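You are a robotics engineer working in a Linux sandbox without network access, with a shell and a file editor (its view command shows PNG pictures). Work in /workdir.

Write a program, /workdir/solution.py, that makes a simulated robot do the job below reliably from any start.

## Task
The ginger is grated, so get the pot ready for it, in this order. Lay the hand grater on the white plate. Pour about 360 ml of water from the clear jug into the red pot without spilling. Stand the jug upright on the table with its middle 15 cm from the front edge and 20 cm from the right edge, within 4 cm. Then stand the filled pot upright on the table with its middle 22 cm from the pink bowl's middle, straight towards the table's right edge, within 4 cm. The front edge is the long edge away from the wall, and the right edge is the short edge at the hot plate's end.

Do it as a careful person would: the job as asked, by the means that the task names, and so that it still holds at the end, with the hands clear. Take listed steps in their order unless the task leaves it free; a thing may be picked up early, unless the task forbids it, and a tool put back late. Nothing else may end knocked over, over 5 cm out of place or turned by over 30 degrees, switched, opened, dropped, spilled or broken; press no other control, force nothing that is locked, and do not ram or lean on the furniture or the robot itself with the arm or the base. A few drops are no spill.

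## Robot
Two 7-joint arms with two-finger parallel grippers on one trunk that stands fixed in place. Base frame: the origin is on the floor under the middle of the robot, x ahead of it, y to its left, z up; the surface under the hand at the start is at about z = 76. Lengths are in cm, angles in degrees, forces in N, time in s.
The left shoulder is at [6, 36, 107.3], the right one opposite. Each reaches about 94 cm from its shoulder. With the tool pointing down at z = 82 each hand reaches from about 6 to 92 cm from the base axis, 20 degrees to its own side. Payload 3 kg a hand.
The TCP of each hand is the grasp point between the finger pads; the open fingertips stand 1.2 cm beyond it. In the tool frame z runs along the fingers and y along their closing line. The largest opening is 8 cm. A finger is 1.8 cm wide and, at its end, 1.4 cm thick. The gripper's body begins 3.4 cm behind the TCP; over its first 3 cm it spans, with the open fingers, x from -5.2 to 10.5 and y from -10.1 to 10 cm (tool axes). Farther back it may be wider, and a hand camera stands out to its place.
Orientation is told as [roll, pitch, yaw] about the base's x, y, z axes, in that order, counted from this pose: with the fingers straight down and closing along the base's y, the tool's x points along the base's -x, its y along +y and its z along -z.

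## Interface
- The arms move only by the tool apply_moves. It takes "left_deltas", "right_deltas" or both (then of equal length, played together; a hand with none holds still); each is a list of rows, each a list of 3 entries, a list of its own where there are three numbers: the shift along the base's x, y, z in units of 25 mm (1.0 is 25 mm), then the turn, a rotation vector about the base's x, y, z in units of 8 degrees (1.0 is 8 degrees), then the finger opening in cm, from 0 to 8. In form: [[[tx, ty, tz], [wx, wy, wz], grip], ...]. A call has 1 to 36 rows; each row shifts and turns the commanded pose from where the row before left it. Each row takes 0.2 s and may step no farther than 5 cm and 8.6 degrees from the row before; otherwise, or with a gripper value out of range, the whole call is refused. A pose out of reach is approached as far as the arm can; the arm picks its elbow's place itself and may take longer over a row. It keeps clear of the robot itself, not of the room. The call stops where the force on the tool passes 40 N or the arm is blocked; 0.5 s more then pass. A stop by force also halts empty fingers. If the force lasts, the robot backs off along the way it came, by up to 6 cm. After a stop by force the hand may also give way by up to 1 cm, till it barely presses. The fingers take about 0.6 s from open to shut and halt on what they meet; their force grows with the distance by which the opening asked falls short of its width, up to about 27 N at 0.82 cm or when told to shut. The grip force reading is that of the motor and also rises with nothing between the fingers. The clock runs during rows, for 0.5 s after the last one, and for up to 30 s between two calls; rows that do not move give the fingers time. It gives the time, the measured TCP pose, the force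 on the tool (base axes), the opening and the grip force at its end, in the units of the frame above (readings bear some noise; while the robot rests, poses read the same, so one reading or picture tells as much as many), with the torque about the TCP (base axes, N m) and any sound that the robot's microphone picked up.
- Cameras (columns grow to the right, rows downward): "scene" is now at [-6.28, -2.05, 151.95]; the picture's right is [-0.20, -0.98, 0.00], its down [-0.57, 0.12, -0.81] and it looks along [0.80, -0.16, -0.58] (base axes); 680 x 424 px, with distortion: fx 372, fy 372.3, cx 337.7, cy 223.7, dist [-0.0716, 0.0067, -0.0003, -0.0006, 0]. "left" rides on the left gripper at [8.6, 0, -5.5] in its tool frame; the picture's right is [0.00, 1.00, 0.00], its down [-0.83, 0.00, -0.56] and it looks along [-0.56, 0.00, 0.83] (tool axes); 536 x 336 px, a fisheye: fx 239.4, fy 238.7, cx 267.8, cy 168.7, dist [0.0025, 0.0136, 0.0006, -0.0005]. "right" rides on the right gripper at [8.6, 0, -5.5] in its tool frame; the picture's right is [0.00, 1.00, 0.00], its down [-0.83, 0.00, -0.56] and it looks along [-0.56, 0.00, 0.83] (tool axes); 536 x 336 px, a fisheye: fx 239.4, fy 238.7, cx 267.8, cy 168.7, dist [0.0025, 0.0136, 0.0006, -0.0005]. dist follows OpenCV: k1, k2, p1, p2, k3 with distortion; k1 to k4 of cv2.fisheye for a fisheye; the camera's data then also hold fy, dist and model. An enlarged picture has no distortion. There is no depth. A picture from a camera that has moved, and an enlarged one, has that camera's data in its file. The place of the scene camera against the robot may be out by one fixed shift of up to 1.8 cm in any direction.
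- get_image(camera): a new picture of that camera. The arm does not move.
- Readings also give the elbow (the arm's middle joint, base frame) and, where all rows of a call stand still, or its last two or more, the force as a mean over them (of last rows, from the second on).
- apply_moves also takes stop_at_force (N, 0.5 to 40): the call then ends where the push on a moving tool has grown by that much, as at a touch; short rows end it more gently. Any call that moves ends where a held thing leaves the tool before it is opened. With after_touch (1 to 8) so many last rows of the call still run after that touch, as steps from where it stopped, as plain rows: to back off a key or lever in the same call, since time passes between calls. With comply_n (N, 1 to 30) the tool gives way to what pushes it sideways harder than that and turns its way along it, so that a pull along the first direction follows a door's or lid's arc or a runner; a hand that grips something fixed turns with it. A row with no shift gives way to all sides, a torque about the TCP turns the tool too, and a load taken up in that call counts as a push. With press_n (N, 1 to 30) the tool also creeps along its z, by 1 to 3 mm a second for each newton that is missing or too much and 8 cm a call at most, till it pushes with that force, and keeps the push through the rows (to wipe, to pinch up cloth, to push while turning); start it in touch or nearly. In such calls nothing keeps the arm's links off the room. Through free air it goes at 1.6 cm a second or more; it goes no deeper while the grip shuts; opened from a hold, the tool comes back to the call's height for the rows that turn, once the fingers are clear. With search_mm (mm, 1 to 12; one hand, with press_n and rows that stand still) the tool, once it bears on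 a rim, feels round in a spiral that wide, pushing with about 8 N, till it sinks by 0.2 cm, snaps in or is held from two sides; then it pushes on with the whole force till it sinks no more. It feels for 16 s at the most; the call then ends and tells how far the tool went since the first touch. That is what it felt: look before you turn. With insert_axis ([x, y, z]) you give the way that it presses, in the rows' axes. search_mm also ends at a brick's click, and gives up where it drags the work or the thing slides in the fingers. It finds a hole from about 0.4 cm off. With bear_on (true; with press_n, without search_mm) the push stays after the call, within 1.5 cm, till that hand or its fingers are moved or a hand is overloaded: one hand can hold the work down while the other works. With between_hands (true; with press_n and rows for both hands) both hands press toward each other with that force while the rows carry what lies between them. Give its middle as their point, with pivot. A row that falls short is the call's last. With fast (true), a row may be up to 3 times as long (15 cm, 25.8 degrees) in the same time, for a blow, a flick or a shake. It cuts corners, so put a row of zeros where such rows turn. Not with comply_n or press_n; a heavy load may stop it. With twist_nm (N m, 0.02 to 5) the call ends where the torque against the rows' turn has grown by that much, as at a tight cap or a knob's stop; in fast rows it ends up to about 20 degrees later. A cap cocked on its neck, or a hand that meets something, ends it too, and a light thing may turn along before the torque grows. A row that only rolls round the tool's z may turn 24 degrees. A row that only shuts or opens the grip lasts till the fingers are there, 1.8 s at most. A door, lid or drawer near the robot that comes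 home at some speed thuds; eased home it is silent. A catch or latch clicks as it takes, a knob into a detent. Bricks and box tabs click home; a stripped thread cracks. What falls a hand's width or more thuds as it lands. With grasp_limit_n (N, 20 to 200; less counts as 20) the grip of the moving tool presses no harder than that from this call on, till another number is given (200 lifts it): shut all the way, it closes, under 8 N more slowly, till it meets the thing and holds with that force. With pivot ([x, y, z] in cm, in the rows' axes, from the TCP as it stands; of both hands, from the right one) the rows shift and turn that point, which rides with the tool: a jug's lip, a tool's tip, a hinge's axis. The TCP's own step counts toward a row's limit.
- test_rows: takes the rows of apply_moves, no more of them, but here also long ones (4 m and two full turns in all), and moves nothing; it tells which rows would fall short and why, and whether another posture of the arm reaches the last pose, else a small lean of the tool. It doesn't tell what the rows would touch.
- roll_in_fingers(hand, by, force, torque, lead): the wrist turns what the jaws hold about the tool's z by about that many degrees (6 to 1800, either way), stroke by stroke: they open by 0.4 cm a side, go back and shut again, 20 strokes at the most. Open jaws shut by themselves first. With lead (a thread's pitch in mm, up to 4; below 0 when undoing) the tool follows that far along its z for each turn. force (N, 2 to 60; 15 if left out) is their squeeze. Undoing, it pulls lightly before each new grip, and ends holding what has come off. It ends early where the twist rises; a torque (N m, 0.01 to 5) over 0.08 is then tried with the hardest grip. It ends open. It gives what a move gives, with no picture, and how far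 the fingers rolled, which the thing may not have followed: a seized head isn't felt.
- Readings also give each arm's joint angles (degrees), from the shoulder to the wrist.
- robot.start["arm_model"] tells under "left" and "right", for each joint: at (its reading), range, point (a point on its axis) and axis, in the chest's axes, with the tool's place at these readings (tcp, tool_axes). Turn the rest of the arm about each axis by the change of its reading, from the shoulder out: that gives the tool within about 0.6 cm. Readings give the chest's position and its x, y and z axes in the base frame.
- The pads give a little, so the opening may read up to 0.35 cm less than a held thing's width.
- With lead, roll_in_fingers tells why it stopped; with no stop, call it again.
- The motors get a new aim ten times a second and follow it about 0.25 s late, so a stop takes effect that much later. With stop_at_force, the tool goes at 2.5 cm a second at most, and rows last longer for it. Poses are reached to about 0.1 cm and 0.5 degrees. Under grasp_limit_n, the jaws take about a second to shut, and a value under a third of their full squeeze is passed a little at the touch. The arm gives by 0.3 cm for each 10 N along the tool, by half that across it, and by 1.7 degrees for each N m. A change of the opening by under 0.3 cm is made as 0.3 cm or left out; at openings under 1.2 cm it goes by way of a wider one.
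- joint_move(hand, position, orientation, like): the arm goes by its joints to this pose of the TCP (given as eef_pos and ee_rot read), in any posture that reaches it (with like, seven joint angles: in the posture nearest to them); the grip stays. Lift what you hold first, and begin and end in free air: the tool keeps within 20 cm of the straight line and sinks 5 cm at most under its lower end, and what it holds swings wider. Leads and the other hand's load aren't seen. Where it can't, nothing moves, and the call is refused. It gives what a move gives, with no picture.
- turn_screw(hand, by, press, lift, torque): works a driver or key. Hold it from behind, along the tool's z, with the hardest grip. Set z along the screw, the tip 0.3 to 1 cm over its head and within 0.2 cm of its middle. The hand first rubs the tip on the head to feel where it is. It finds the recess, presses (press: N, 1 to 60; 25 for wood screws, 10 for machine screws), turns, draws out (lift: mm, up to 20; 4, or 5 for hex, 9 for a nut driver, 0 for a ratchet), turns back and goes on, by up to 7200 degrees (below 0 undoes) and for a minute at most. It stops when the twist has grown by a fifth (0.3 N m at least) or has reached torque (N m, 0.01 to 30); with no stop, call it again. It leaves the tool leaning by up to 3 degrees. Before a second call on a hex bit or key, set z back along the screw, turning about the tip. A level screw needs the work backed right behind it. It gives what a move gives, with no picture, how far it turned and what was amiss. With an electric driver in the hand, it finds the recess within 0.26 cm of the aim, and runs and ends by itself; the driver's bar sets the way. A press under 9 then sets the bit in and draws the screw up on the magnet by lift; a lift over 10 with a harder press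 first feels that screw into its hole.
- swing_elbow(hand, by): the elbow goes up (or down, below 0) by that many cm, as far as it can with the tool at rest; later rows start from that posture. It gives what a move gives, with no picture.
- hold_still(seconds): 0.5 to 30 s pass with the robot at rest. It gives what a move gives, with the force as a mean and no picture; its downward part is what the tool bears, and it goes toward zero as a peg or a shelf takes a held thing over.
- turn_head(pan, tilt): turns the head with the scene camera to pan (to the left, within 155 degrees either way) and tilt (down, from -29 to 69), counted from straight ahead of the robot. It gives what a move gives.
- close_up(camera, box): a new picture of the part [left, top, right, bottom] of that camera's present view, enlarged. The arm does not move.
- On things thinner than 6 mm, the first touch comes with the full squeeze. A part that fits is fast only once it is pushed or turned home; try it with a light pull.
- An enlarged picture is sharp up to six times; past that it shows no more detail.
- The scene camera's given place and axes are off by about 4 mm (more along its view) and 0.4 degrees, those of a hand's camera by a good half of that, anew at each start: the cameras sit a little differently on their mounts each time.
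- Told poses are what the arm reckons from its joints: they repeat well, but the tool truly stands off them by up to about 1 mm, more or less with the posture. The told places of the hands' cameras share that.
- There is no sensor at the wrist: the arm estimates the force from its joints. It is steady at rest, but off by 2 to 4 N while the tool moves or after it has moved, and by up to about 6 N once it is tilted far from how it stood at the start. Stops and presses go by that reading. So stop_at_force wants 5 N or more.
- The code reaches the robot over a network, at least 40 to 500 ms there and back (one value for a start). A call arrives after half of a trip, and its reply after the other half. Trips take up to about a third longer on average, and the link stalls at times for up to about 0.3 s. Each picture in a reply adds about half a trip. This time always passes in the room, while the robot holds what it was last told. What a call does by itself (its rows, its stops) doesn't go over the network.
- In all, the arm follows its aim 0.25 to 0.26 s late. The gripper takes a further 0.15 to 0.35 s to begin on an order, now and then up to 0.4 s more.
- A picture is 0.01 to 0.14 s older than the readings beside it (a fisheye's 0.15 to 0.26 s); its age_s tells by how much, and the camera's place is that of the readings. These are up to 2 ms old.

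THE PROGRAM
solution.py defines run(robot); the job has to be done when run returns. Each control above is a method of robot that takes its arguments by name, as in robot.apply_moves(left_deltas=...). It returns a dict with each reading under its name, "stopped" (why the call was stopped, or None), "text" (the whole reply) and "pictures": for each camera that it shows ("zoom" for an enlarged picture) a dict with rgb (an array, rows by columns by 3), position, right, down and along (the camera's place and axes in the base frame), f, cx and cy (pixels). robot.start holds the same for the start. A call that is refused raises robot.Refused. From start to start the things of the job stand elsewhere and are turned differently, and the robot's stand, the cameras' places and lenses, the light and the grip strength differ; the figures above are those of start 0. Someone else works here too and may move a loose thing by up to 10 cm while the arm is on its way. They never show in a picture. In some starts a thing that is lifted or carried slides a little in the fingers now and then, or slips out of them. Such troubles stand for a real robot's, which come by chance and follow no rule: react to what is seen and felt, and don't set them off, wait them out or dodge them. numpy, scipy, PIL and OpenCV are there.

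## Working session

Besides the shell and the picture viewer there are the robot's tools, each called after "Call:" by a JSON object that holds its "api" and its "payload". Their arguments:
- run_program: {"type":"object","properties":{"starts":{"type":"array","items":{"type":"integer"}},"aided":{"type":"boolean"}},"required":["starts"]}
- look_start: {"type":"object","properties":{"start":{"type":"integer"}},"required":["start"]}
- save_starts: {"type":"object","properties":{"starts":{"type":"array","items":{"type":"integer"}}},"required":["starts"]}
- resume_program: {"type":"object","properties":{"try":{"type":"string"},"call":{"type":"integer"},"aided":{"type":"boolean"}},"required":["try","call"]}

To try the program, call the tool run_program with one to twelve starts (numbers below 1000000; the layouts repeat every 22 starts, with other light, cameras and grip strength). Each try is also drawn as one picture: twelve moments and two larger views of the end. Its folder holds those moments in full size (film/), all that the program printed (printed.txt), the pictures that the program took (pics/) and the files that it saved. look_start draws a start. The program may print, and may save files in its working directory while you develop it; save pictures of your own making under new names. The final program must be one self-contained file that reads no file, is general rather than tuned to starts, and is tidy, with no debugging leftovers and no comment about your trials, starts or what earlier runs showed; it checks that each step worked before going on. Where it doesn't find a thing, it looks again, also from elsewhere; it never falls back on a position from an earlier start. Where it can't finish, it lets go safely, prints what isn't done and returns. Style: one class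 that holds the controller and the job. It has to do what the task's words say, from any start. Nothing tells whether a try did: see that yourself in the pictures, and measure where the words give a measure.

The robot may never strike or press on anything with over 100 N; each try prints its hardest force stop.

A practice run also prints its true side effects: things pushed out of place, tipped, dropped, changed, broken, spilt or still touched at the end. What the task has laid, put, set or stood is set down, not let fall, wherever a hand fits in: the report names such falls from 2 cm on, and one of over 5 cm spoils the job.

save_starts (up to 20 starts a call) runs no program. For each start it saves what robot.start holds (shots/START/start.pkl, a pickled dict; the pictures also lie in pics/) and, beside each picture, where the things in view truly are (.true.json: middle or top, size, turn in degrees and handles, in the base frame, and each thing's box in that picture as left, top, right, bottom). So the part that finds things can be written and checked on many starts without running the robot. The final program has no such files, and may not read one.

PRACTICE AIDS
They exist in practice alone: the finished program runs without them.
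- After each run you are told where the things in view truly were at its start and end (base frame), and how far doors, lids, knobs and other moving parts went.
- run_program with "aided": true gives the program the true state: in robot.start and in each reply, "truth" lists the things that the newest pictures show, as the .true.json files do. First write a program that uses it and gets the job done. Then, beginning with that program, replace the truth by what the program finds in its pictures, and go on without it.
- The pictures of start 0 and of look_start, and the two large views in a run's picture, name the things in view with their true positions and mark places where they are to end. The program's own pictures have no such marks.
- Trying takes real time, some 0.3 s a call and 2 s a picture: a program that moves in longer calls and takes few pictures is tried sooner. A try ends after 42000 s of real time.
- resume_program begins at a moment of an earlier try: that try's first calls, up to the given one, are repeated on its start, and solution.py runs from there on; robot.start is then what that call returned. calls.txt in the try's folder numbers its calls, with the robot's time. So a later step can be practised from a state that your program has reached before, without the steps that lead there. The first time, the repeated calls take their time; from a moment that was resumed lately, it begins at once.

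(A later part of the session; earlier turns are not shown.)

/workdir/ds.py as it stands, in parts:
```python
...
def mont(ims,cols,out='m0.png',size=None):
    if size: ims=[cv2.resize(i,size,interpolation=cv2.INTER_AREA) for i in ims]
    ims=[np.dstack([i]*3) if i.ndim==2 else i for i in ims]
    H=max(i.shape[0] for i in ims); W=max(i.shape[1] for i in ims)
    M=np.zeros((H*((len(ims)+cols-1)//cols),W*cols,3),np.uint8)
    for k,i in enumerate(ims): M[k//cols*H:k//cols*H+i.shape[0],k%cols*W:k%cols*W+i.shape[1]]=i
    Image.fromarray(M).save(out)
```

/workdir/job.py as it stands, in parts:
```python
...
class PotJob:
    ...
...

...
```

```bash
cd /workdir && cat -n job.py | sed -n 420,900p
```

```text
   420	        """The pose raised to travelling height, and drawn in as far as the arm's reach needs."""
   421	        pose = shifted(pose, max(0, TRAVEL_HEIGHT - pose[2, 3]) * UP)
   422	        inward = heading(azimuth(self.shoulders[hand] - pose[:3, 3]))
   423	        while self.wrists(hand, [pose])[1][0] > UPPER_ARM + FOREARM - 3:
   424	            pose = shifted(pose, inward)
   425	        return pose
   426	
   427	    def free_places(self, name, yaws, within):
   428	        """Places near a vessel on the open part of the table, the nearest first."""
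   429	        here, corner, hot_plate = self.places[name], self.places["corner"], self.places["hot plate"]
   430	        shifts = np.arange(-within, within + 1, 4.0)
   431	        places = [np.array([here[0] + dx, here[1] + dy, yaw]) for dx in shifts for dy in shifts for yaw in yaws]
   432	        places.sort(key=lambda place: apart(place, here) + abs(wrapped(place[2] - yaws[0])) / 10)
   433	        obstacles = self.obstacles(name)
   434	        return [place for place in places
   435	                if (apart(place, here) < 1 or corner[0] + 10 < place[0] < hot_plate[0] - 10
   436	                    and corner[1] + 24 < place[1] < self.places["bowl"][1] - 10)
   437	                and gap(placed(BODIES[name], standing(place)), obstacles) > 2]
   438	
   439	    # Finding things
   440	
   441	    def picture(self, camera):
   442	        return self.call("get_image", camera=camera)["pictures"][camera]
   443	
   444	    def close_up(self, camera, picture, point, radius):
   445	        """An enlarged new picture of what lies within a radius of a point."""
   446	        size = np.array(picture["rgb"].shape[1::-1])
   447	        half = min(picture["f"] * radius / np.linalg.norm(point - picture["position"]), size.min() / 2 - 1)
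   448	        middle = np.clip(project(picture, point), half, size - 1 - half)
   449	        box = [int(edge) for edge in np.r_[middle - half, middle + half]]
   450	        return self.call("close_up", camera=camera, box=box)["pictures"]["zoom"]
   451	
   452	    def aim_camera(self, hand, eye, target, sides=(0, 180, 90, -90)):
   453	        """Put a hand's camera at eye, looking at target, rolled whichever way the arm can."""
   454	        in_tool = make_pose([8.6, 0, -5.5], axes(np.array([-0.56, 0, 0.83]), np.array([1.0, 0, 0])))
   455	        outward = azimuth(target - self.shoulders[hand])
   456	        for side in sides:
   457	            pose = make_pose(eye, axes(target - eye, heading(outward + side))) @ np.linalg.inv(in_tool)
   458	            if self.reaches(hand, [pose], spare=3) and self.arm_clear(hand, [pose], None) and self.jump(hand, pose):
   459	                return True
   460	        return False
   461	
   462	    def look_down(self, hand, point, height, aside=0):
   463	        """Bring a hand's camera over a point, or as near to that as the arm reaches."""
   464	        inward = heading(azimuth(self.shoulders[hand] - point))
   465	        return any(self.aim_camera(hand, point + height * UP + back * inward, point) for back in range(aside, 36, 2))
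   466	
   467	    def measure(self, hand, name, guess):
   468	        """Fit a thing near a guess in the hand camera's present view; keep its place and tell whether it is there."""
   469	        look, base = CLOSE_LOOKS[name], self.base(name, guess)
   470	        yaws = np.arange(0, 360, 5.0) if name in WITH_HANDLE else np.arange(-4, 5.0) if name == "corner" else np.zeros(1)
   471	        picture = self.picture(hand)
   472	        score, place = match(picture, look, guess, 13, 0.25, yaws, base)[0]
   473	        if name == "jug":
   474	            picture = self.close_up(hand, picture, np.r_[place[:2], TABLE + 17], 13)
   475	            score, place = match(picture, look, place, 1.5, 0.15, np.arange(0, 360, 3.0))[0]
   476	        yaws = place[2] + np.arange(-4, 4.1, 0.5) if len(yaws) > 1 else yaws
   477	        score, place = match(picture, look, place, 0.6, 0.06, yaws, self.base(name, place))[0]
   478	        self.log(name, score, place, picture)
   479	        if score < LEAST_SCORE[name]:
   480	            return False
   481	        self.places[name] = place
   482	        return True
   483	
   484	    def inspect(self, name, guess, hand=None, aside=0):
   485	        """Look at a guess from above; tell whether the thing is there."""
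   486	        point = np.r_[guess[:2], TABLE] + {"corner": (6, 8, 0), "hot plate": (0, 0, 8), "jug": (0, 0, 10)}.get(name, 0)
   487	        hand = hand or ("right" if name == "corner" or name == "pot" and guess[1] < 0 else "left")
   488	        self.park(*HANDS.keys() - {hand})
   489	        return self.look_down(hand, point, 48 if name == "corner" else 40, aside) and self.measure(hand, name, guess)
   490	
   491	    def survey(self, name, picture=None):
   492	        """The likeliest places of a thing in the head camera's view, the best first."""
   493	        if picture is None:
   494	            self.park(*HANDS)
   495	            picture = self.picture("scene")
   496	        centre, span = ((35, -50), 35) if name == "corner" else (self.places["corner"][:2] + (38, 58), 58)
   497	        if name == "hot plate":
   498	            centre, span = self.places["corner"][:2] + (50, 40), 30
   499	        yaws = np.arange(0, 360, 6.0) if name == "grater" else np.zeros(1)
   500	        found = match(picture, FAR_LOOKS[name], centre, span, 0.7, yaws, count=12)
   501	        if name == "corner":
   502	            return [place for _, place in found[:3]]
   503	        front = self.places["corner"][0]
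   504	        return [place for _, place in found if front < place[0] < front + 62][:3]
   505	
   506	    def find(self, name, overview=None):
   507	        """Measure a thing where it was last seen, else where the head sees it, else from other sides."""
   508	        if name in self.places and self.inspect(name, self.places[name]):
   509	            return self.places[name]
   510	        guesses = self.survey(name, overview)
   511	        if not any(self.inspect(name, guess) for guess in guesses):
   512	            guesses = self.survey(name)
   513	            if not any(self.inspect(name, guess, hand, aside=10) for guess in guesses for hand in HANDS):
   514	                raise RuntimeError(f"the {name} is not to be found")
   515	        return self.places[name]
   516	
   517	    # Carrying from above
   518	
   519	    def route(self, name, start, goal, spin, lift):
   520	        """The thing's poses when it is lifted, taken straight to the goal while it turns, and set down."""
   521	        change = np.r_[goal[:2] - start[:2], spin]
   522	        count = 2 + int(max(apart(start, goal) / 3, abs(spin) / 10))
   523	        height = lift + max(self.base(name, start), self.base(name, goal))
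   524	        return np.array([standing(start, self.base(name, start))]
   525	                        + [standing(start + share * change, height) for share in np.linspace(0, 1, count)]
   526	                        + [standing(goal, self.base(name, goal))])
   527	
   528	    def route_clear(self, name, route):
   529	        """Whether the way is free, with no less room than the thing has at its ends."""
   530	        obstacles = self.obstacles(name, *(["plate"] if name == "grater" else []))
   531	        room = min(1.5, gap(placed(BODIES[name], route[[0, -1]]), obstacles))
   532	        return gap(placed(BODIES[name], route), obstacles) > room - 0.2
   533	
   534	    def can_grasp(self, hand, name, tool):
   535	        poses = [tool, backed(tool, 7)]
   536	        return self.reaches(hand, poses) and self.arm_clear(hand, poses + [self.hover(hand, poses[1])], name)
   537	
   538	    def plan_carry(self, name, start, goals, grips, lifts=(1.7, 5.5, 12, 23)):
   539	        """The lowest way to the first goal that an arm can manage: (hand, grip, route), or None."""
   540	        holds = [(hand, grip) for grip in grips for hand in HANDS if self.can_grasp(hand, name, standing(start) @ grip[0])]
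   541	        for lift, goal in itertools.product(lifts, goals if holds else []):
   542	            spin = wrapped(goal[2] - start[2])
   543	            for spin in [spin] + [spin - 360 * np.sign(spin)] * int(abs(spin) > 120):
   544	                route = self.route(name, start, goal, spin, lift)
   545	                for hand, grip in holds[:40] if self.route_clear(name, route) else []:
   546	                    tools = route @ grip[0]
   547	                    if self.reaches(hand, tools) and self.arm_clear(hand, tools, name) and self.can_grasp(hand, name, tools[-1]):
   548	                        return hand, grip, route
   549	        return None
   550	
   551	    def carry(self, name, plan):
   552	        """Pick a thing up, carry it low and set it down. The caller looks at what came of it."""
   553	        hand, (grip, opening, widths), route = plan
   554	        planned = self.places[name]
   555	        self.park(*HANDS.keys() - {hand})
   556	        ready = backed(route[0] @ grip, 7)
   557	        hover = self.hover(hand, ready)
   558	        if not self.jump(hand, hover):
   559	            return
   560	        self.openings[hand] = opening
   561	        if self.move(hand, [ready]) and self.measure(hand, name, planned) and self.unmoved(name, planned):
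   562	            start = standing(self.places[name], route[0][2, 3] - TABLE)
   563	            route = np.array([start, shifted(start, (route[1][2, 3] - start[2, 3]) * UP), *route[2:]])
   564	            tools = route @ grip
   565	            if self.move(hand, [backed(tools[0], 3), tools[0]], step=1.2) and widths[0] < self.set_fingers(hand, 0.0) < widths[1]:
   566	                self.loaded[hand] = True
   567	                self.move(hand, tools[1:2], step=0.5) and self.move(hand, tools[2:-1], step=1.6, twist=5)
   568	                held = self.aims[hand] @ np.linalg.inv(grip)
   569	                self.places[name] = np.r_[held[:2, 3], azimuth(held[:3, 0])]
   570	                if self.state[hand + "_width"] > widths[0]:
   571	                    self.move(hand, [standing(self.places[name], self.base(name, self.places[name])) @ grip], step=0.3)
   572	            self.set_fingers(hand, opening)
   573	            self.loaded[hand] = False
   574	            ready = backed(self.pose(hand), 7)
   575	            self.move(hand, [ready], step=2)
   576	        self.move(hand, [self.hover(hand, ready)])
   577	
   578	    def unmoved(self, name, planned):
   579	        place = self.places[name]
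   580	        return apart(place, planned) < 1.5 and abs(wrapped(place[2] - planned[2])) < 8
   581	
   582	    def relocate(self, name, goals, grips):
   583	        plan = self.plan_carry(name, self.places[name], goals, grips)
   584	        if plan is None:
   585	            raise RuntimeError(f"no arm can take the {name} where it has to go")
   586	        self.carry(name, plan)
   587	
   588	    # Holding the jug by its handle
   589	
   590	    def can_hold_jug(self, route):
   591	        """Whether the right hand can hold the jug from the side at these poses."""
   592	        tools = [*(route @ JUG_HOLD), backed(route[-1] @ JUG_HOLD, 7)]
   593	        stretches = self.wrists("right", tools)[1]
   594	        return (30 < stretches.min() and stretches.max() < 64
   595	                and gap(placed(HAND_BODY, tools), self.obstacles("jug")) > 1.0)
   596	
   597	    def can_take_jug(self, place):
   598	        return (min(JUG_HOLD_YAWS) - 3 < place[2] % 360 < max(JUG_HOLD_YAWS) + 3
   599	                and self.can_hold_jug(standing(place)[None]))
   600	
   601	    def jug_route(self, start, goal):
   602	        """A low, free way for the upright jug in the right hand, or None."""
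   603	        for lift in (2.6, 6, 13):
   604	            route = self.route("jug", start, goal, wrapped(goal[2] - start[2]), lift)
   605	            if self.route_clear("jug", route) and self.can_hold_jug(route):
   606	                return route
   607	        return None
   608	
   609	    def pour_yaw(self, pot):
   610	        """A side of the pot from which the jug can be tipped, or None."""
   611	        obstacles = np.r_[self.obstacles("jug", "pot"), placed(BODIES["pot"][2:], standing(pot))]
   612	        for yaw in JUG_HOLD_YAWS:
   613	            poses = np.array([tipped(pot, yaw, tilt) for tilt in range(0, 100, 15)])
   614	            if gap(placed(BODIES["jug"], poses), obstacles) > 1.5 and self.can_hold_jug(poses):
   615	                return yaw
   616	        return None
   617	
   618	    def take_jug(self):
   619	        """Spread the right hand's fingers in the jug's handle while the left camera watches; tell whether they hold."""
   620	        planned = self.places["jug"]
   621	        tool = standing(planned) @ JUG_HOLD
   622	        hover = shifted(backed(tool, 16), 22 * UP)
   623	        if not self.jump("right", hover, SIDEWAYS_POSTURE):
   624	            return False
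   625	        self.openings["right"] = 4.0
   626	        if (self.measure("left", "jug", planned) and self.unmoved("jug", planned)
   627	                and self.move("right", [shifted(backed(tool, 12), 6 * UP), backed(tool, 7)], step=3)
   628	                and self.measure("left", "jug", planned) and self.unmoved("jug", planned)):
   629	            tool = standing(self.places["jug"]) @ JUG_HOLD
   630	            outward = 0.3 * heading(self.places["jug"][2])
   631	            if self.move("right", [backed(shifted(tool, outward), 5), shifted(tool, outward)], step=1):
   632	                self.openings["right"] = 8.0
   633	                if self.move("right", [tool], step=0.1) and 5.9 < self.set_fingers("right", 8.0) < 7.4:
   634	                    self.loaded["right"] = True
   635	                    return True
   636	        self.leave_jug()
   637	        return False
   638	
   639	    def leave_jug(self):
   640	        self.set_fingers("right", 4.0)
   641	        self.loaded["right"] = False
   642	        tool = self.pose("right")
   643	        self.move("right", [backed(tool, 7)], step=1.5)
   644	        self.move("right", [shifted(backed(tool, 16), 22 * UP)])
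   645	        self.park("right")
   646	
   647	    def watch_pot(self, yaw):
   648	        """Have the left camera look into the pot from the side of the stream; give its picture, or None."""
   649	        rim = np.r_[self.places["pot"][:2], TABLE + POT_RIM_HEIGHT]
   650	        for aside in (-90, -80, -70, -60, -50):
   651	            eye = rim + 16 * heading(yaw + aside) + 28 * UP
   652	            side = yaw + aside + 180 - azimuth(rim - self.shoulders["left"])
   653	            if self.aim_camera("left", eye, rim, sides=(side, side + 25, side - 25)):
   654	                return self.picture("left")
   655	        return None
   656	
   657	    def gauge(self, view, yaw):
   658	        """Read the water in the pot; tell whether the pot still stands where it did."""
   659	        pot = self.places["pot"]
   660	        picture = self.close_up("left", view, np.r_[pot[:2], TABLE + 9], 8)
   661	        score, rim = match(picture, CLOSE_LOOKS["pot"][:1], pot, 1.0, 0.04, pot[2:])[0]
   662	        if score > 0.25:
   663	            self.water = water_in_pot(picture, rim, yaw)
   664	        self.log("gauge", score, np.r_[rim, yaw, self.water], picture)
   665	        return score > 0.25
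   666	
   667	    def tip_jug(self, view, yaw):
   668	        """Tip the jug a little at a time until the pot has its water, then right it."""
   669	        pot = self.places["pot"]
   670	
   671	        def tools(*tilts):
   672	            return [tipped(pot, yaw, tilt) @ JUG_HOLD for tilt in tilts]
   673	
   674	        tilt = 45
   675	        going = self.move("right", tools(0, 15, 30, tilt), step=1.5, twist=3)
   676	        while going and tilt < 100 and self.gauge(view, yaw) and self.water < WATER_ML - 15:
   677	            tilt += np.clip((WATER_ML - self.water) / 110, 0.6, 3)
   678	            going = self.move("right", tools(tilt), step=0.3, twist=0.5)
   679	        self.move("right", tools(*np.linspace(tilt, 0, 10)[1:]), step=1.5, twist=3)
   680	        self.gauge(view, yaw)
   681	
   682	    def pour(self, yaw):
   683	        """With the jug in hand: pour, then stand the jug at its goal, or else where it came from."""
   684	        start = here = self.places["jug"]
   685	        view = self.watch_pot(yaw)
   686	        if view and self.measure("left", "pot", self.places["pot"]):
   687	            beside = np.r_[tipped(self.places["pot"], yaw, 0)[:2, 3], yaw]
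   688	            route = self.jug_route(start, beside)
   689	            if route is not None:
   690	                self.move("right", route[1:2] @ JUG_HOLD, step=0.4)
   691	                self.move("right", route[2:-1] @ JUG_HOLD, step=1.3, twist=3)
   692	                self.tip_jug(view, yaw)
   693	                here = beside
   694	        self.park("left")
   695	        goals = [self.jug_goal(yaw) for yaw in JUG_HOLD_YAWS] if self.water > WATER_ML - 30 else []
   696	        for goal in goals + [start, here]:
   697	            route = self.jug_route(here, goal)
   698	            if route is not None:
   699	                self.move("right", route[1:-1] @ JUG_HOLD, step=1.3, twist=3)
   700	                self.move("right", route[-1:] @ JUG_HOLD, step=0.3)
   701	                self.places["jug"] = goal
   702	                break
   703	        self.leave_jug()
   704	
   705	    # Where things have to be
   706	
   707	    def jug_spot(self):
   708	        corner = self.places["corner"]
   709	        return corner[:2] + turn("z", corner[2])[:2, :2] @ JUG_FROM_CORNER
   710	
   711	    def pot_spot(self):
   712	        return self.places["bowl"][:2] + POT_FROM_BOWL * heading(self.places["corner"][2] - 90)[:2]
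   713	
   714	    def jug_goal(self, yaw):
   715	        return np.r_[self.jug_spot() - HANDLE_SHIFT["jug"] / 2 * heading(yaw)[:2], yaw]
   716	
   717	    def pot_goals(self):
   718	        """Free places for the pot, a little to the bowl's side of its spot, where the hot plate leaves more room."""
   719	        spot = self.pot_spot() + 0.8 * heading(self.places["corner"][2] + 90)[:2]
   720	        goals = [np.r_[spot - HANDLE_SHIFT["pot"] / 2 * heading(yaw)[:2] + (0, aside), yaw]
   721	                 for aside in (0, 0.6, -0.6, 1.2, -1.2) for yaw in (180, 170, 190, 160, 200, 145, 215)]
   722	        obstacles = self.obstacles("pot")
   723	        return [goal for goal in goals if gap(placed(BODIES["pot"], standing(goal)), obstacles) > 0.6]
   724	
   725	    def off_spot(self, name, spot):
   726	        """How far a vessel's middle is from a spot, taken with its handle or without, whichever is worse."""
   727	        place = self.places[name]
   728	        return max(apart(place, spot), apart(place[:2] + HANDLE_SHIFT[name] * heading(place[2])[:2], spot))
   729	
   730	    # The steps of the job
   731	
   732	    def look_around(self):
   733	        self.park(*HANDS)
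   734	        self.call("turn_head", pan=0, tilt=46)
   735	        overview = self.picture("scene")
   736	        for name in ("corner", "pot", "hot plate", "jug", "bowl", "plate", "grater"):
   737	            self.find(name, overview)
   738	
   739	    def lay_grater(self):
   740	        for _ in range(TRIES):
   741	            grater, plate = self.places["grater"], self.places["plate"]
   742	            if apart(grater, plate) < 2.5:
   743	                return
   744	            goals = [np.r_[plate[:2], grater[2] + spin] for spin in (0, 20, -20, 45, -45, 70, -70, 90)]
   745	            obstacles = self.obstacles("grater", "plate")
   746	            goals.sort(key=lambda goal: -min(gap(placed(BODIES["grater"], standing(goal)), obstacles), 4,
   747	                                             gap(placed(BODIES["grater"], standing(goal)),
   748	                                                 placed(BODIES["pot"][:1], standing(np.r_[self.pot_spot(), 0])))))
   749	            self.relocate("grater", goals, GRATER_GRIPS)
   750	            self.find("plate")
   751	            self.measure("left", "grater", self.places["grater"]) or self.find("grater")
   752	        raise RuntimeError("the grater does not come to lie on the plate")
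   753	
   754	    def fill_pot(self):
   755	        for _ in range(TRIES + 2):
   756	            if self.water > WATER_ML - 30:
   757	                return
   758	            pot = self.find("pot")
   759	            jug = self.find("jug")
   760	            yaw = self.pour_yaw(pot)
   761	            if not self.can_take_jug(jug):
   762	                goals = [place for place in self.free_places("jug", (200, 185, 215), 16)
   763	                         if self.can_take_jug(place) and apart(place, self.jug_spot()) > 2 * TOLERANCE]
   764	                self.relocate("jug", goals, JUG_RIM_GRIPS)
   765	            elif yaw is None:
   766	                goals = [place for place in self.free_places("pot", (100, -90, 130), 12)
   767	                         if self.pour_yaw(place) and apart(place, self.pot_spot()) > 3 * TOLERANCE]
   768	                self.relocate("pot", goals, POT_RIM_GRIPS)
   769	            elif self.take_jug():
   770	                self.pour(yaw)
   771	        raise RuntimeError(f"the pot has only about {self.water:.0f} ml")
   772	
   773	    def stand_jug(self):
   774	        for _ in range(TRIES):
   775	            jug = self.find("jug")
   776	            if self.off_spot("jug", self.jug_spot()) < TOLERANCE - 1.5:
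   777	                return
   778	            self.relocate("jug", [self.jug_goal(jug[2] + spin) for spin in (0, 45, -45, 90, -90)], JUG_RIM_GRIPS)
   779	        raise RuntimeError("the jug does not come to stand at its spot")
   780	
   781	    def stand_pot(self):
   782	        for _ in range(TRIES):
   783	            self.find("bowl")
   784	            pot = self.find("pot")
   785	            if self.off_spot("pot", self.pot_spot()) < TOLERANCE - 0.45:
   786	                return
   787	            goals = self.pot_goals()
   788	            plan = self.plan_carry("pot", pot, goals, POT_HANDLE_GRIPS, lifts=(1.7,))
   789	            if plan:
   790	                self.carry("pot", plan)
   791	            else:
   792	                stages = (place for place in self.free_places("pot", (170, 145, 195), 32)
   793	                          if apart(place, self.pot_spot()) > 2 * TOLERANCE
   794	                          and self.plan_carry("pot", place, goals[:3], POT_HANDLE_GRIPS, lifts=(1.7,)))
   795	                self.relocate("pot", list(itertools.islice(stages, 40)), POT_RIM_GRIPS)
   796	        raise RuntimeError("the pot does not come to stand at its spot")
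   797	
   798	    def log(self, *arguments):
   799	        pass
   800	
   801	    def run(self):
   802	        steps = [("finding the things", self.look_around), ("laying the grater on the plate", self.lay_grater),
   803	                 ("pouring the water", self.fill_pot), ("standing the jug", self.stand_jug),
   804	                 ("standing the pot", self.stand_pot)]
   805	        for index, (_, step) in enumerate(steps):
   806	            try:
   807	                step()
   808	            except (RuntimeError, self.robot.Refused) as trouble:
   809	                print(f"Not done: {', '.join(title for title, _ in steps[index:])} ({trouble}).")
   810	                break
   811	        else:
   812	            print(f"Done: about {self.water:.0f} ml poured.")
   813	        self.park(*HANDS)
   814	
   815	
   816	def run(robot):
   817	    PotJob(robot).run()
```

```bash
cd /workdir && cat devjob.py; ls runs/015_start4; tail -n 45 runs/015_start4/log.txt; tail -n 25 runs/015_start4/calls.txt | cut -c1-250
```

```text
import job, pickle, numpy as np, time
from job import *
N={'plate':'side plate','bowl':'pink plastic bowl','grater':'hand grater','pot':'red milk pot','jug':'water jug'}
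class Dev(PotJob):
    def __init__(s,r):
        super().__init__(r); s.rec=[]; s.T={}; s.lines=[]
    def say(s,*a): s.lines.append('%5.0f '%s.state['time']+' '.join(str(x) for x in a))
    def call(s,c,**k):
        r=super().call(c,**k)
        if r.get('stopped'): s.say('  !! STOPPED',c,r['stopped'])
        if 'truth' in r:
            s.now={t['name']:t for t in r['truth']}; s.T.update(s.now)
        return r
    def true(s,n):
        t=s.T.get('dark wooden table')
        if n=='corner' and t: return np.array([t['top'][0]-42.5,t['top'][1]-75,0])
        if n=='hot plate' and t: return np.array([t['top'][0]+8,t['top'][1]-27.5,0])
        t=getattr(s,'now',{}).get(N.get(n))
        if t: return np.r_[(np.array(t['centre'])-HANDLE_SHIFT.get(n,0)*heading(t['yaw']))[:2],t['yaw'] if n in WITH_HANDLE else 0]
    def log(s,n,score,place,pic):
        t=s.true('pot' if n=='gauge' else n); e=None
        if t is not None: e=place[:3]-t; e[2]=wrapped(e[2]); e=e.round(1)
        x=''
        if n=='gauge':
            j=getattr(s,'now',{}).get('water jug'); x='tilt %s Fz %s'%(j and j.get('tilt'),s.state['right_ft_force'][2])
        s.say('  see',n,'%.2f'%score,place.round(1),'err',e,x,'LOW' if score<LEAST_SCORE.get(n,.25) else '')
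        s.rec.append(dict(name=n,score=score,place=place,true=t,pic=pic,time=s.state['time']))
    def move(s,h,poses,**k):
        ok=super().move(h,poses,**k)
        if not ok: s.say('  !! move short',h,(s.pose(h)[:3,3]-poses[-1][:3,3]).round(1),s.state[h+'_joint angles'])
        return ok
    def jump(s,h,p,posture=None):
        ok=super().jump(h,p,posture)
        if not ok: s.say('  !! jump refused',h,p[:3,3].round(1),p[:3,2].round(2))
        return ok
    def set_fingers(s,h,o):
        w=super().set_fingers(h,o); s.say('  fingers',h,o,'->',w,'F',s.state[h+'_ft_force']); return w
    def carry(s,n,plan):
        h,g,r=plan; s.say('carry',n,h,'grip',g[0][:3,3].round(1),g[0][:3,2].round(2),'to',r[-1][:2,3].round(1),round(azimuth(r[-1][:3,0])),'lift',r[1][2,3]-76)
        return super().carry(n,plan)
    def pour(s,y): s.say('pour',y); return super().pour(y)
    def finish(s):
        pickle.dump(s.rec,open('rec.pkl','wb')); open('log.txt','w').write('\n'.join(s.lines)+'\n')
        bad=[l for l in s.lines if '!!' in l or 'LOW' in l]
        print('\n'.join(l[:150] for l in bad[:4])) if bad else None
def run(robot):
    d=Dev(robot)
    try: d.run()
    finally: d.finish()
calls.txt
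film
film.png
log.txt
pics
printed.txt
rec.pkl
solution.py
   50   see grater 0.70 [ 83.2  18.1 146.5] err [-0.2  0.3 -0.5]  
   50 carry grater left grip [-1.8  0.   1.6] [-0.21  0.   -0.98] to [59.3 21.1] 146 lift 3.5
   56   see grater 0.63 [ 85.6  16.6 145.5] err [ 2.2 -1.2 -1.5]  
   62   see plate 0.95 [59.3 21.1  0. ] err [ 0. -0.  0.]  
   62   see grater 0.70 [ 83.3  18.1 146.5] err [-0.1  0.3 -0.5]  
   62 carry grater left grip [-1.8  0.   1.6] [-0.21  0.   -0.98] to [59.3 21.1] 146 lift 3.5
   69   see grater 0.68 [ 83.3  18.  146.5] err [-0.1  0.2 -0.5]  
   73   fingers left 0.0 -> 2.48 F [-0.5, 0.5, 1.2]
   82   fingers left 4.4 -> 4.37 F [0.3, -0.3, 1.7]
   90   see plate 0.78 [59.3 21.1  0. ] err [0. 0. 0.]  
   90   see grater 0.64 [ 59.5  21.1 146.5] err [-0.   0.1 -0.5]  
   98   see pot 0.59 [ 82.9  -2.3 262.5] err [0.4 0.1 0.5]  
  108   see jug 0.44 [ 62.3 -21.5 189.5] err [-0.   0.1  0.5]  
  112   see jug 0.44 [ 62.3 -21.5 189.5] err [-0.   0.1  0.5]  
  116   see jug 0.44 [ 62.3 -21.5 189.5] err [-0.   0.1  0.5]  
  122   fingers right 8.0 -> 6.64 F [1.3, -4.3, 1.3]
  122 pour 190
  128   see pot 0.73 [ 82.6  -2.2 262.5] err [0.2 0.2 0.5]  
  139   see gauge 0.35 [ 82.5  -2.1 262.5 190.    0. ] err [0.1 0.4 0.5] tilt 47 Fz -15.4 
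  141   see gauge 0.33 [ 82.5  -2.1 262.5 190.    0. ] err [0.1 0.3 0.5] tilt 50 Fz -15.3 
  143   see gauge 0.34 [ 82.5  -2.1 262.5 190.    0. ] err [0.1 0.3 0.5] tilt 53 Fz -15.3 
  145   see gauge 0.36 [ 82.5  -2.1 262.5 190.    0. ] err [0.1 0.3 0.5] tilt 56 Fz -14.7 
  147   see gauge 0.37 [ 82.5  -2.1 262.5 190.    0. ] err [0.1 0.3 0.5] tilt 59 Fz -14.1 
  149   see gauge 0.37 [ 82.5  -2.1 262.5 190.    0. ] err [0.1 0.3 0.5] tilt 62 Fz -14.0 
  152   see gauge 0.37 [ 82.5  -2.1 262.5 190.    0. ] err [0.1 0.3 0.5] tilt 64 Fz -13.7 
  154   see gauge 0.37 [ 82.5  -2.1 262.5 190.    0. ] err [0.1 0.3 0.5] tilt 67 Fz -14.6 
  156   see gauge 0.36 [ 82.5  -2.1 262.5 190.    0. ] err [0.1 0.3 0.5] tilt 70 Fz -13.6 
  158   see gauge 0.37 [ 82.5  -2.1 262.5 190.    0. ] err [0.1 0.3 0.5] tilt 73 Fz -14.8 
  160   see gauge 0.30 [ 82.6  -2.1 262.5 190.    0. ] err [0.1 0.3 0.5] tilt 76 Fz -13.6 
  162   see gauge 0.29 [ 82.6  -2.1 262.5 190.   42. ] err [0.1 0.3 0.5] tilt 79 Fz -13.3 
  164   see gauge 0.29 [ 82.6  -2.1 262.5 190.  120.4] err [0.1 0.3 0.5] tilt 82 Fz -12.6 
  166   see gauge 0.29 [ 82.6  -2.1 262.5 190.  179.2] err [0.1 0.3 0.5] tilt 84 Fz -12.4 
  167   see gauge 0.28 [ 82.6  -2.1 262.5 190.  226.8] err [0.1 0.3 0.5] tilt 86 Fz -12.0 
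  168   see gauge 0.27 [ 82.6  -2.1 262.5 190.  268.8] err [0.1 0.3 0.5] tilt 87 Fz -10.7 
  170   see gauge 0.27 [ 82.6  -2.1 262.5 190.  291.2] err [0.1 0.3 0.5] tilt 88 Fz -10.4 
  171   see gauge 0.27 [ 82.6  -2.1 262.5 190.  313.6] err [0.1 0.3 0.5] tilt 88 Fz -10.6 
  172   see gauge 0.28 [ 82.6  -2.1 262.5 190.  324.8] err [0.1 0.3 0.5] tilt 89 Fz -10.0 
  173   see gauge 0.26 [ 82.6  -2.1 262.5 190.  338.8] err [0.1 0.3 0.5] tilt 90 Fz -9.4 
  174   see gauge 0.26 [ 82.6  -2.1 262.5 190.  344.4] err [0.1 0.3 0.5] tilt 90 Fz -9.1 
  175   see gauge 0.27 [ 82.6  -2.1 262.5 190.  400.4] err [0.1 0.3 0.5] tilt 91 Fz -8.4 
  183   see gauge 0.35 [ 82.5  -2.1 262.5 190.  366.8] err [0.  0.3 0.5] tilt 2 Fz -9.4 
  197   fingers right 4.0 -> 4.19 F [0.1, -4.2, -10.2]
  207   see jug 0.18 [ 77.  -38.3 320. ] err [-711.8   26.3   47. ]  LOW
  217   see jug 0.23 [ 56.   22.7 328. ] err [-732.8   87.3   55. ]  LOW
  223   see jug 0.27 [111.2  58.1 136. ] err [-677.6  122.8 -137. ]  
110 174.1 s apply_moves
111 174.2 s close_up
112 175.3 s apply_moves
113 175.4 s close_up
114 183.2 s apply_moves
115 183.3 s close_up
116 186.6 s joint_move
117 192.2 s apply_moves
118 194.6 s apply_moves
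119 196.9 s apply_moves
120 198.5 s apply_moves
121 200.3 s apply_moves
122 203.1 s joint_move
123 207.3 s joint_move
124 207.4 s get_image
125 208.2 s close_up
126 213.1 s joint_move
127 213.2 s get_image
128 217.2 s joint_move
129 217.3 s get_image
130 218.2 s close_up
131 223.2 s joint_move
132 223.2 s get_image
133 224.2 s close_up
134 229.5 s joint_move
```

```bash
cd /workdir && cat runs/015_start4/printed.txt | cut -c1-400 | head -40; ls runs/015_start4/film; head -20 runs/015_start4/log.txt; cat ds.py
```

```text
Not done: standing the jug, standing the pot (no arm can take the jug where it has to go).
  207   see jug 0.18 [ 77.  -38.3 320. ] err [-711.8   26.3   47. ]  LOW
  217   see jug 0.23 [ 56.   22.7 328. ] err [-732.8   87.3   55. ]  LOW
00_0s.png
01_21s.png
02_37s.png
03_56s.png
04_75s.png
05_94s.png
06_108s.png
07_129s.png
08_152s.png
09_183s.png
10_207s.png
11_229s.png
    9   see corner 0.73 [ 48.6 -49.6   0.5] err [0.6 0.4 0.5]  
   12   see pot 0.62 [ 82.8  -2.3 262. ] err [0.3 0.1 0. ]  
   21   see hot plate 0.79 [99.2 -2.4  0. ] err [0.7 0.1 0. ]  
   24   see jug 0.42 [ 62.3 -21.5 189.5] err [-0.   0.1  0.5]  
   28   see bowl 0.87 [85.3 45.6  0. ] err [0. 0. 0.]  
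   33   see plate 0.95 [59.3 21.1  0. ] err [0. 0. 0.]  
   37   see grater 0.77 [ 83.6  18.1 145. ] err [ 0.2  0.3 -2. ]  
   37 carry grater left grip [-1.8  0.   1.6] [-0.21  0.   -0.98] to [59.3 21.1] 145 lift 3.5
   44   see grater 0.63 [ 85.8  16.2 147. ] err [ 2.4 -1.6  0. ]  
   50   see plate 0.96 [59.3 21.1  0. ] err [-0.  0.  0.]  
   50   see grater 0.70 [ 83.2  18.1 146.5] err [-0.2  0.3 -0.5]  
   50 carry grater left grip [-1.8  0.   1.6] [-0.21  0.   -0.98] to [59.3 21.1] 146 lift 3.5
   56   see grater 0.63 [ 85.6  16.6 145.5] err [ 2.2 -1.2 -1.5]  
   62   see plate 0.95 [59.3 21.1  0. ] err [ 0. -0.  0.]  
   62   see grater 0.70 [ 83.3  18.1 146.5] err [-0.1  0.3 -0.5]  
   62 carry grater left grip [-1.8  0.   1.6] [-0.21  0.   -0.98] to [59.3 21.1] 146 lift 3.5
   69   see grater 0.68 [ 83.3  18.  146.5] err [-0.1  0.2 -0.5]  
   73   fingers left 0.0 -> 2.48 F [-0.5, 0.5, 1.2]
   82   fingers left 4.4 -> 4.37 F [0.3, -0.3, 1.7]
   90   see plate 0.78 [59.3 21.1  0. ] err [0. 0. 0.]  
import pickle,glob,numpy as np,cv2
from PIL import Image
from cam import *
def data(pat='runs/013_start*'):
    fs=sorted(glob.glob(pat+'/data.pkl'),key=lambda f:int(f.split('start')[1].split('/')[0]))
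    return {int(f.split('start')[1].split('/')[0]):pickle.load(open(f,'rb')) for f in fs}
def mont(ims,cols,out='m0.png',size=None):
    if size: ims=[cv2.resize(i,size,interpolation=cv2.INTER_AREA) for i in ims]
    ims=[np.dstack([i]*3) if i.ndim==2 else i for i in ims]
    H=max(i.shape[0] for i in ims); W=max(i.shape[1] for i in ims)
    M=np.zeros((H*((len(ims)+cols-1)//cols),W*cols,3),np.uint8)
    for k,i in enumerate(ims): M[k//cols*H:k//cols*H+i.shape[0],k%cols*W:k%cols*W+i.shape[1]]=i
    Image.fromarray(M).save(out)
```

```bash
cd /workdir && cat > solution.py <<'E'
import numpy as np
def run(robot):
    s=robot.start
    print({k:s[k] for k in s if k.startswith('right')})
    r=robot.get_image(camera='scene')
    for t in r['truth']:
        if 'jug' in t['name']: print(t)
    r=robot.close_up(camera='scene',box=[330,100,630,340])
    r=robot.get_image(camera='right')
E
```

```text
(no output)
```

Call:
{"api": "resume_program", "payload": {"try": "015_start4", "call": 118, "aided": true}}

```text
start 4: the program ran to its end; ended at 195 s after 3 calls; force stops 0; side effects: jug is still touched; picture: runs/016_start4/film.png
truly, at the start (base frame, cm): hand grater middle [83.4, 17.8, 76.9], turned 147.0 degrees; side plate middle [59.3, 21.1, 76.9], turned 91.0 degrees; water jug middle [59.9, -22.0, 86.5], turned -171.0 degrees; red milk pot middle [81.6, -8.6, 81.3], turned -98.0 degrees; dark wooden table top [90.5, 25.0, 76.0], turned -90.0 degrees
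truly, at the end (base frame, cm): hand grater middle [59.5, 21.0, 78.4], turned 147.0 degrees; side plate middle [59.3, 21.1, 76.9], turned 91.0 degrees; water jug middle [62.0, -30.3, 86.7], turned -167.0 degrees; red milk pot middle [81.6, -8.6, 81.3], turned -98.0 degrees; dark wooden table top [90.5, 25.0, 76.0], turned -90.0 degrees; sponge middle [82.5, -41.0, 77.6]; right hot plate heat dial middle [97.8, -37.0, 80.3], turned to 210.0 degrees (shut 210.0, open 0.0); left hot plate heat dial middle [97.8, -14.0, 80.3], turned to 210.0 degrees (shut 210.0, open 0.0)
truly, parts that move: left hot plate heat dial turns from 210 (shut) to 0 (open) degrees: 210 at the start, 210 to 210 on the way, 210 at the end; dial turns from 0 (shut) to 355 (open) degrees: 0 at the start, 0 to 0 on the way, 0 at the end; right hot plate heat dial turns from 210 (shut) to 0 (open) degrees: 210 at the start, 210 to 210 on the way, 210 at the end
{'right_eef_pos': [58.02, -31.85, 88.77], 'right_ee_rot': [90.0, -0.2, 11.1], 'right_ft_force': [-2.2, -4.4, -3.0], 'right_torque': [-0.22, -0.09, -0.13], 'right_width': 7.13, 'right_finger_force': 0.1, 'right_joint angles': [-13.8, 42.8, -4.9, 105.6, 66.7, 107.0, -62.9], 'right_elbow': [32.59, -43.2, 124.91], "right joints allow a turn about the tool's z of": [180.0, -150.0]}
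{'name': 'water jug', 'centre': [62.1, -30.3, 86.7], 'size': [17.5, 11.9, 21.0], 'yaw': -167.0, 'tilt': 2, 'foot_top_z': [75.9, 97.5], 'handles': [[54.3, -32.2, 89.8]]}
```

```bash
cd /workdir && ls runs/016_start4/pics && python -c "
from ds import *
import glob
fs=sorted(glob.glob('runs/016_start4/pics/*.png'))[-2:]
mont([np.array(Image.open(f).convert('RGB')) for f in fs],2,'m0.png')
print(fs)"
```

```text
145_scene.json
145_scene.png
146_zoom.json
146_zoom.png
147_right.json
147_right.png
['runs/016_start4/pics/146_zoom.png', 'runs/016_start4/pics/147_right.png']
```

View /workdir/m0.png

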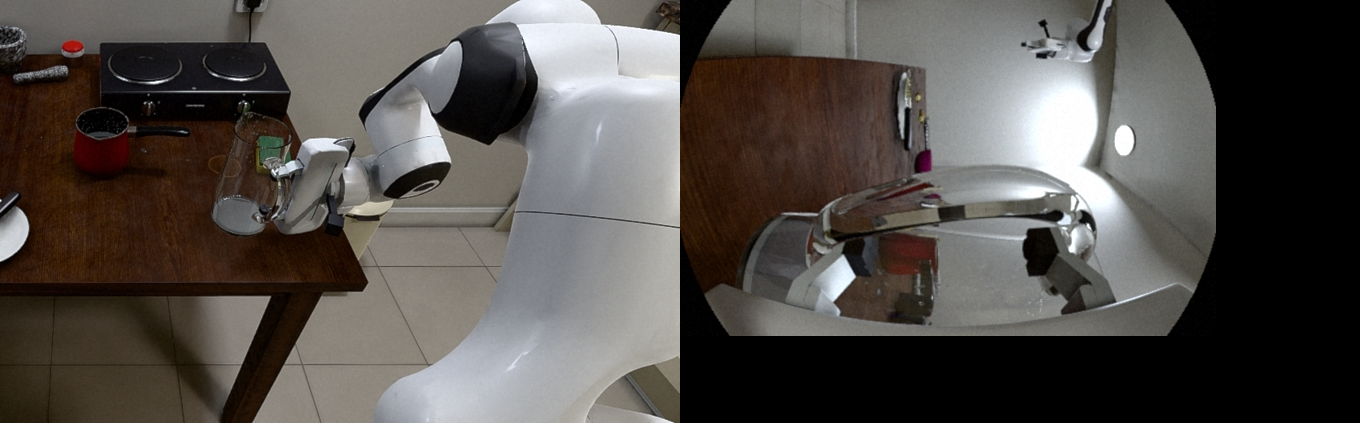

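```bash
cd /workdir && cat > solution.py <<'E'
import numpy as np
def run(robot):
    def show(r):
        j=[t for t in r.get('truth',[]) if 'jug' in t['name']]
        print(r['right_eef_pos'],r['right_width'],r['right_ft_force'],r['right_torque'],[(t['centre'],t['yaw'],t.get('tilt'),t['foot_top_z']) for t in j])
    show(robot.start)
    for g in (6.5,6,5.5,5,4.5,4):
        robot.apply_moves(right_deltas=[[[0,0,0],[0,0,0],g]]*3)
        show(robot.get_image(camera='right'))
    r=robot.close_up(camera='scene',box=[400,180,520,280])
E
```

```text
(no output)
```

Call:
{"api": "resume_program", "payload": {"try": "015_start4", "call": 118, "aided": true}}

```text
start 4: the program crashed; ended at 196 s after 2 calls; force stops 0; side effects: jug is still touched; picture: runs/017_start4/film.png
truly, at the start (base frame, cm): hand grater middle [83.4, 17.8, 76.9], turned 147.0 degrees; side plate middle [59.3, 21.1, 76.9], turned 91.0 degrees; water jug middle [59.9, -22.0, 86.5], turned -171.0 degrees; red milk pot middle [81.6, -8.6, 81.3], turned -98.0 degrees; dark wooden table top [90.5, 25.0, 76.0], turned -90.0 degrees
truly, at the end (base frame, cm): hand grater middle [59.5, 21.0, 78.4], turned 147.0 degrees; side plate middle [59.3, 21.1, 76.9], turned 91.0 degrees; water jug middle [61.9, -30.3, 86.9], turned -167.0 degrees; red milk pot middle [81.6, -8.6, 81.3], turned -98.0 degrees; dark wooden table top [90.5, 25.0, 76.0], turned -90.0 degrees; sponge middle [82.5, -41.0, 77.6]; right hot plate heat dial middle [97.8, -37.0, 80.3], turned to 210.0 degrees (shut 210.0, open 0.0); left hot plate heat dial middle [97.8, -14.0, 80.3], turned to 210.0 degrees (shut 210.0, open 0.0)
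truly, parts that move: right hot plate heat dial turns from 210 (shut) to 0 (open) degrees: 210 at the start, 210 to 210 on the way, 210 at the end; left hot plate heat dial turns from 210 (shut) to 0 (open) degrees: 210 at the start, 210 to 210 on the way, 210 at the end
[58.02, -31.85, 88.77] 7.13 [-2.2, -4.4, -3.0] [-0.22, -0.09, -0.13] [([62.1, -30.3, 86.7], -167.0, 2, [75.9, 97.5])]
Traceback (most recent call last):
  File "solution.py", line 9, in run
    show(robot.get_image(camera='right'))
    ~~~~^^^^^^^^^^^^^^^^^^^^^^^^^^^^^^^^^
  File "solution.py", line 5, in show
    print(r['right_eef_pos'],r['right_width'],r['right_ft_force'],r['right_torque'],[(t['centre'],t['yaw'],t.get('tilt'),t['foot_top_z']) for t in j])
          ~^^^^^^^^^^^^^^^^^
KeyError: 'right_eef_pos'
```

```bash
cd /workdir && sed -n 55,75p runs/015_start4/calls.txt; python -c "
from ds import *
import glob
fs=sorted(glob.glob('runs/017_start4/pics/*.png'))[-7:]
ims=[np.array(Image.open(f).convert('RGB')) for f in fs]
mont([ims[0],ims[2],ims[5],ims[6]],2,'m0.png',(804,504))
print(fs)"
```

```text
55 108.5 s close_up
56 111.8 s joint_move
57 111.9 s get_image
58 112.7 s close_up
59 115.8 s apply_moves
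60 115.9 s get_image
61 116.8 s close_up
62 119.6 s apply_moves
63 120.8 s apply_moves
64 122.0 s apply_moves
65 128.5 s joint_move
66 128.6 s get_image
67 128.7 s get_image
68 131.3 s apply_moves
69 135.5 s apply_moves
70 139.4 s apply_moves
71 139.5 s close_up
72 141.4 s apply_moves
73 141.5 s close_up
74 143.3 s apply_moves
75 143.4 s close_upTraceback (most recent call last):
  File "<string>", line 6, in <module>
    mont([ims[0],ims[2],ims[5],ims[6]],2,'m0.png',(804,504))
                 ~~~^^^
IndexError: list index out of range
```

View /workdir/m0.png

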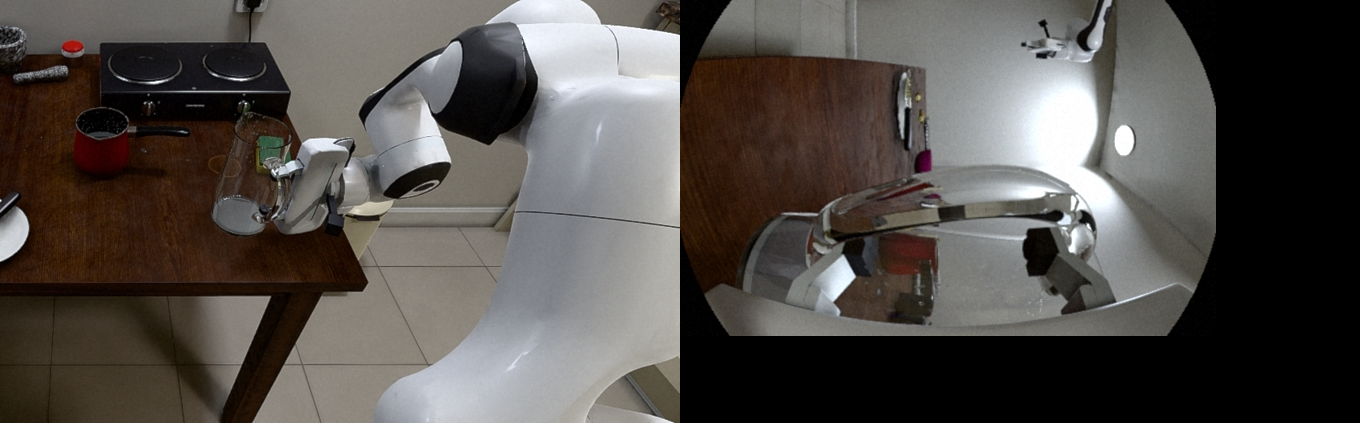

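```bash
cd /workdir && cat > solution.py <<'E'
import numpy as np
def run(robot):
    def show(r,p):
        j=[t for t in p.get('truth',[]) if 'jug' in t['name']]
        print(r['right_eef_pos'],r['right_width'],r['right_ft_force'],r['right_torque'],[(t['centre'],t['yaw'],t.get('tilt'),t['foot_top_z']) for t in j])
    show(robot.start,robot.start)
    for g in (6.5,6,5.5,5,4.5,4):
        r=robot.apply_moves(right_deltas=[[[0,0,0],[0,0,0],g]]*3)
        show(r,robot.get_image(camera='right'))
    r=robot.close_up(camera='scene',box=[400,180,520,280])
E
```

```text
(no output)
```

Call:
{"api": "resume_program", "payload": {"try": "015_start4", "call": 118, "aided": true}}

```text
start 4: the program ran to its end; ended at 205 s after 13 calls; force stops 0; side effects: jug is still touched; picture: runs/018_start4/film.png
truly, at the start (base frame, cm): hand grater middle [83.4, 17.8, 76.9], turned 147.0 degrees; side plate middle [59.3, 21.1, 76.9], turned 91.0 degrees; water jug middle [59.9, -22.0, 86.5], turned -171.0 degrees; red milk pot middle [81.6, -8.6, 81.3], turned -98.0 degrees; dark wooden table top [90.5, 25.0, 76.0], turned -90.0 degrees
truly, at the end (base frame, cm): hand grater middle [59.5, 21.0, 78.4], turned 147.0 degrees; side plate middle [59.3, 21.1, 76.9], turned 91.0 degrees; water jug middle [62.0, -30.2, 88.0], turned -166.0 degrees; red milk pot middle [81.6, -8.6, 81.3], turned -98.0 degrees; dark wooden table top [90.5, 25.0, 76.0], turned -90.0 degrees; sponge middle [82.5, -41.0, 77.6]; right hot plate heat dial middle [97.8, -37.0, 80.3], turned to 210.0 degrees (shut 210.0, open 0.0); left hot plate heat dial middle [97.8, -14.0, 80.3], turned to 210.0 degrees (shut 210.0, open 0.0)
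truly, parts that move: right hot plate heat dial turns from 210 (shut) to 0 (open) degrees: 210 at the start, 210 to 210 on the way, 210 at the end; left hot plate heat dial turns from 210 (shut) to 0 (open) degrees: 210 at the start, 210 to 210 on the way, 210 at the end
[58.02, -31.85, 88.77] 7.13 [-2.2, -4.4, -3.0] [-0.22, -0.09, -0.13] [([62.1, -30.3, 86.7], -167.0, 2, [75.9, 97.5])]
[57.99, -31.76, 88.59] 6.43 [0.0, -3.8, -9.6] [-0.12, 0.33, -0.21] [([61.9, -30.3, 86.9], -167.0, 1, [76.1, 97.6])]
[58.0, -31.77, 88.62] 6.16 [0.0, -3.5, -10.0] [-0.07, 0.41, -0.2] [([61.9, -30.3, 87.1], -167.0, 1, [76.3, 97.8])]
[58.0, -31.8, 88.62] 5.69 [-0.2, -4.2, -9.6] [-0.06, 0.37, -0.25] [([62.0, -30.3, 87.3], -167.0, 1, [76.5, 98.0])]
[58.01, -31.81, 88.59] 5.11 [-0.3, -4.1, -9.9] [-0.03, 0.4, -0.2] [([62.0, -30.3, 87.5], -167.0, 1, [76.8, 98.3])]
[58.02, -31.83, 88.63] 4.66 [-0.1, -3.8, -10.1] [-0.05, 0.39, -0.17] [([62.0, -30.3, 87.8], -166.0, 1, [77.0, 98.5])]
[58.03, -31.77, 88.59] 4.1 [-0.3, -4.2, -10.4] [-0.1, 0.36, -0.12] [([62.0, -30.2, 88.0], -166.0, 1, [77.3, 98.8])]
```

```bash
cd /workdir && python -c "
from ds import *
import glob
fs=sorted(glob.glob('runs/018_start4/pics/*.png'))[-7:]
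ims=[np.array(Image.open(f).convert('RGB')) for f in fs]
mont([ims[0],ims[2],ims[5],ims[6]],2,'m0.png',(804,504))
print(fs)"
```

```text
['runs/018_start4/pics/146_right.png', 'runs/018_start4/pics/148_right.png', 'runs/018_start4/pics/150_right.png', 'runs/018_start4/pics/152_right.png', 'runs/018_start4/pics/155_right.png', 'runs/018_start4/pics/157_right.png', 'runs/018_start4/pics/158_zoom.png']
```

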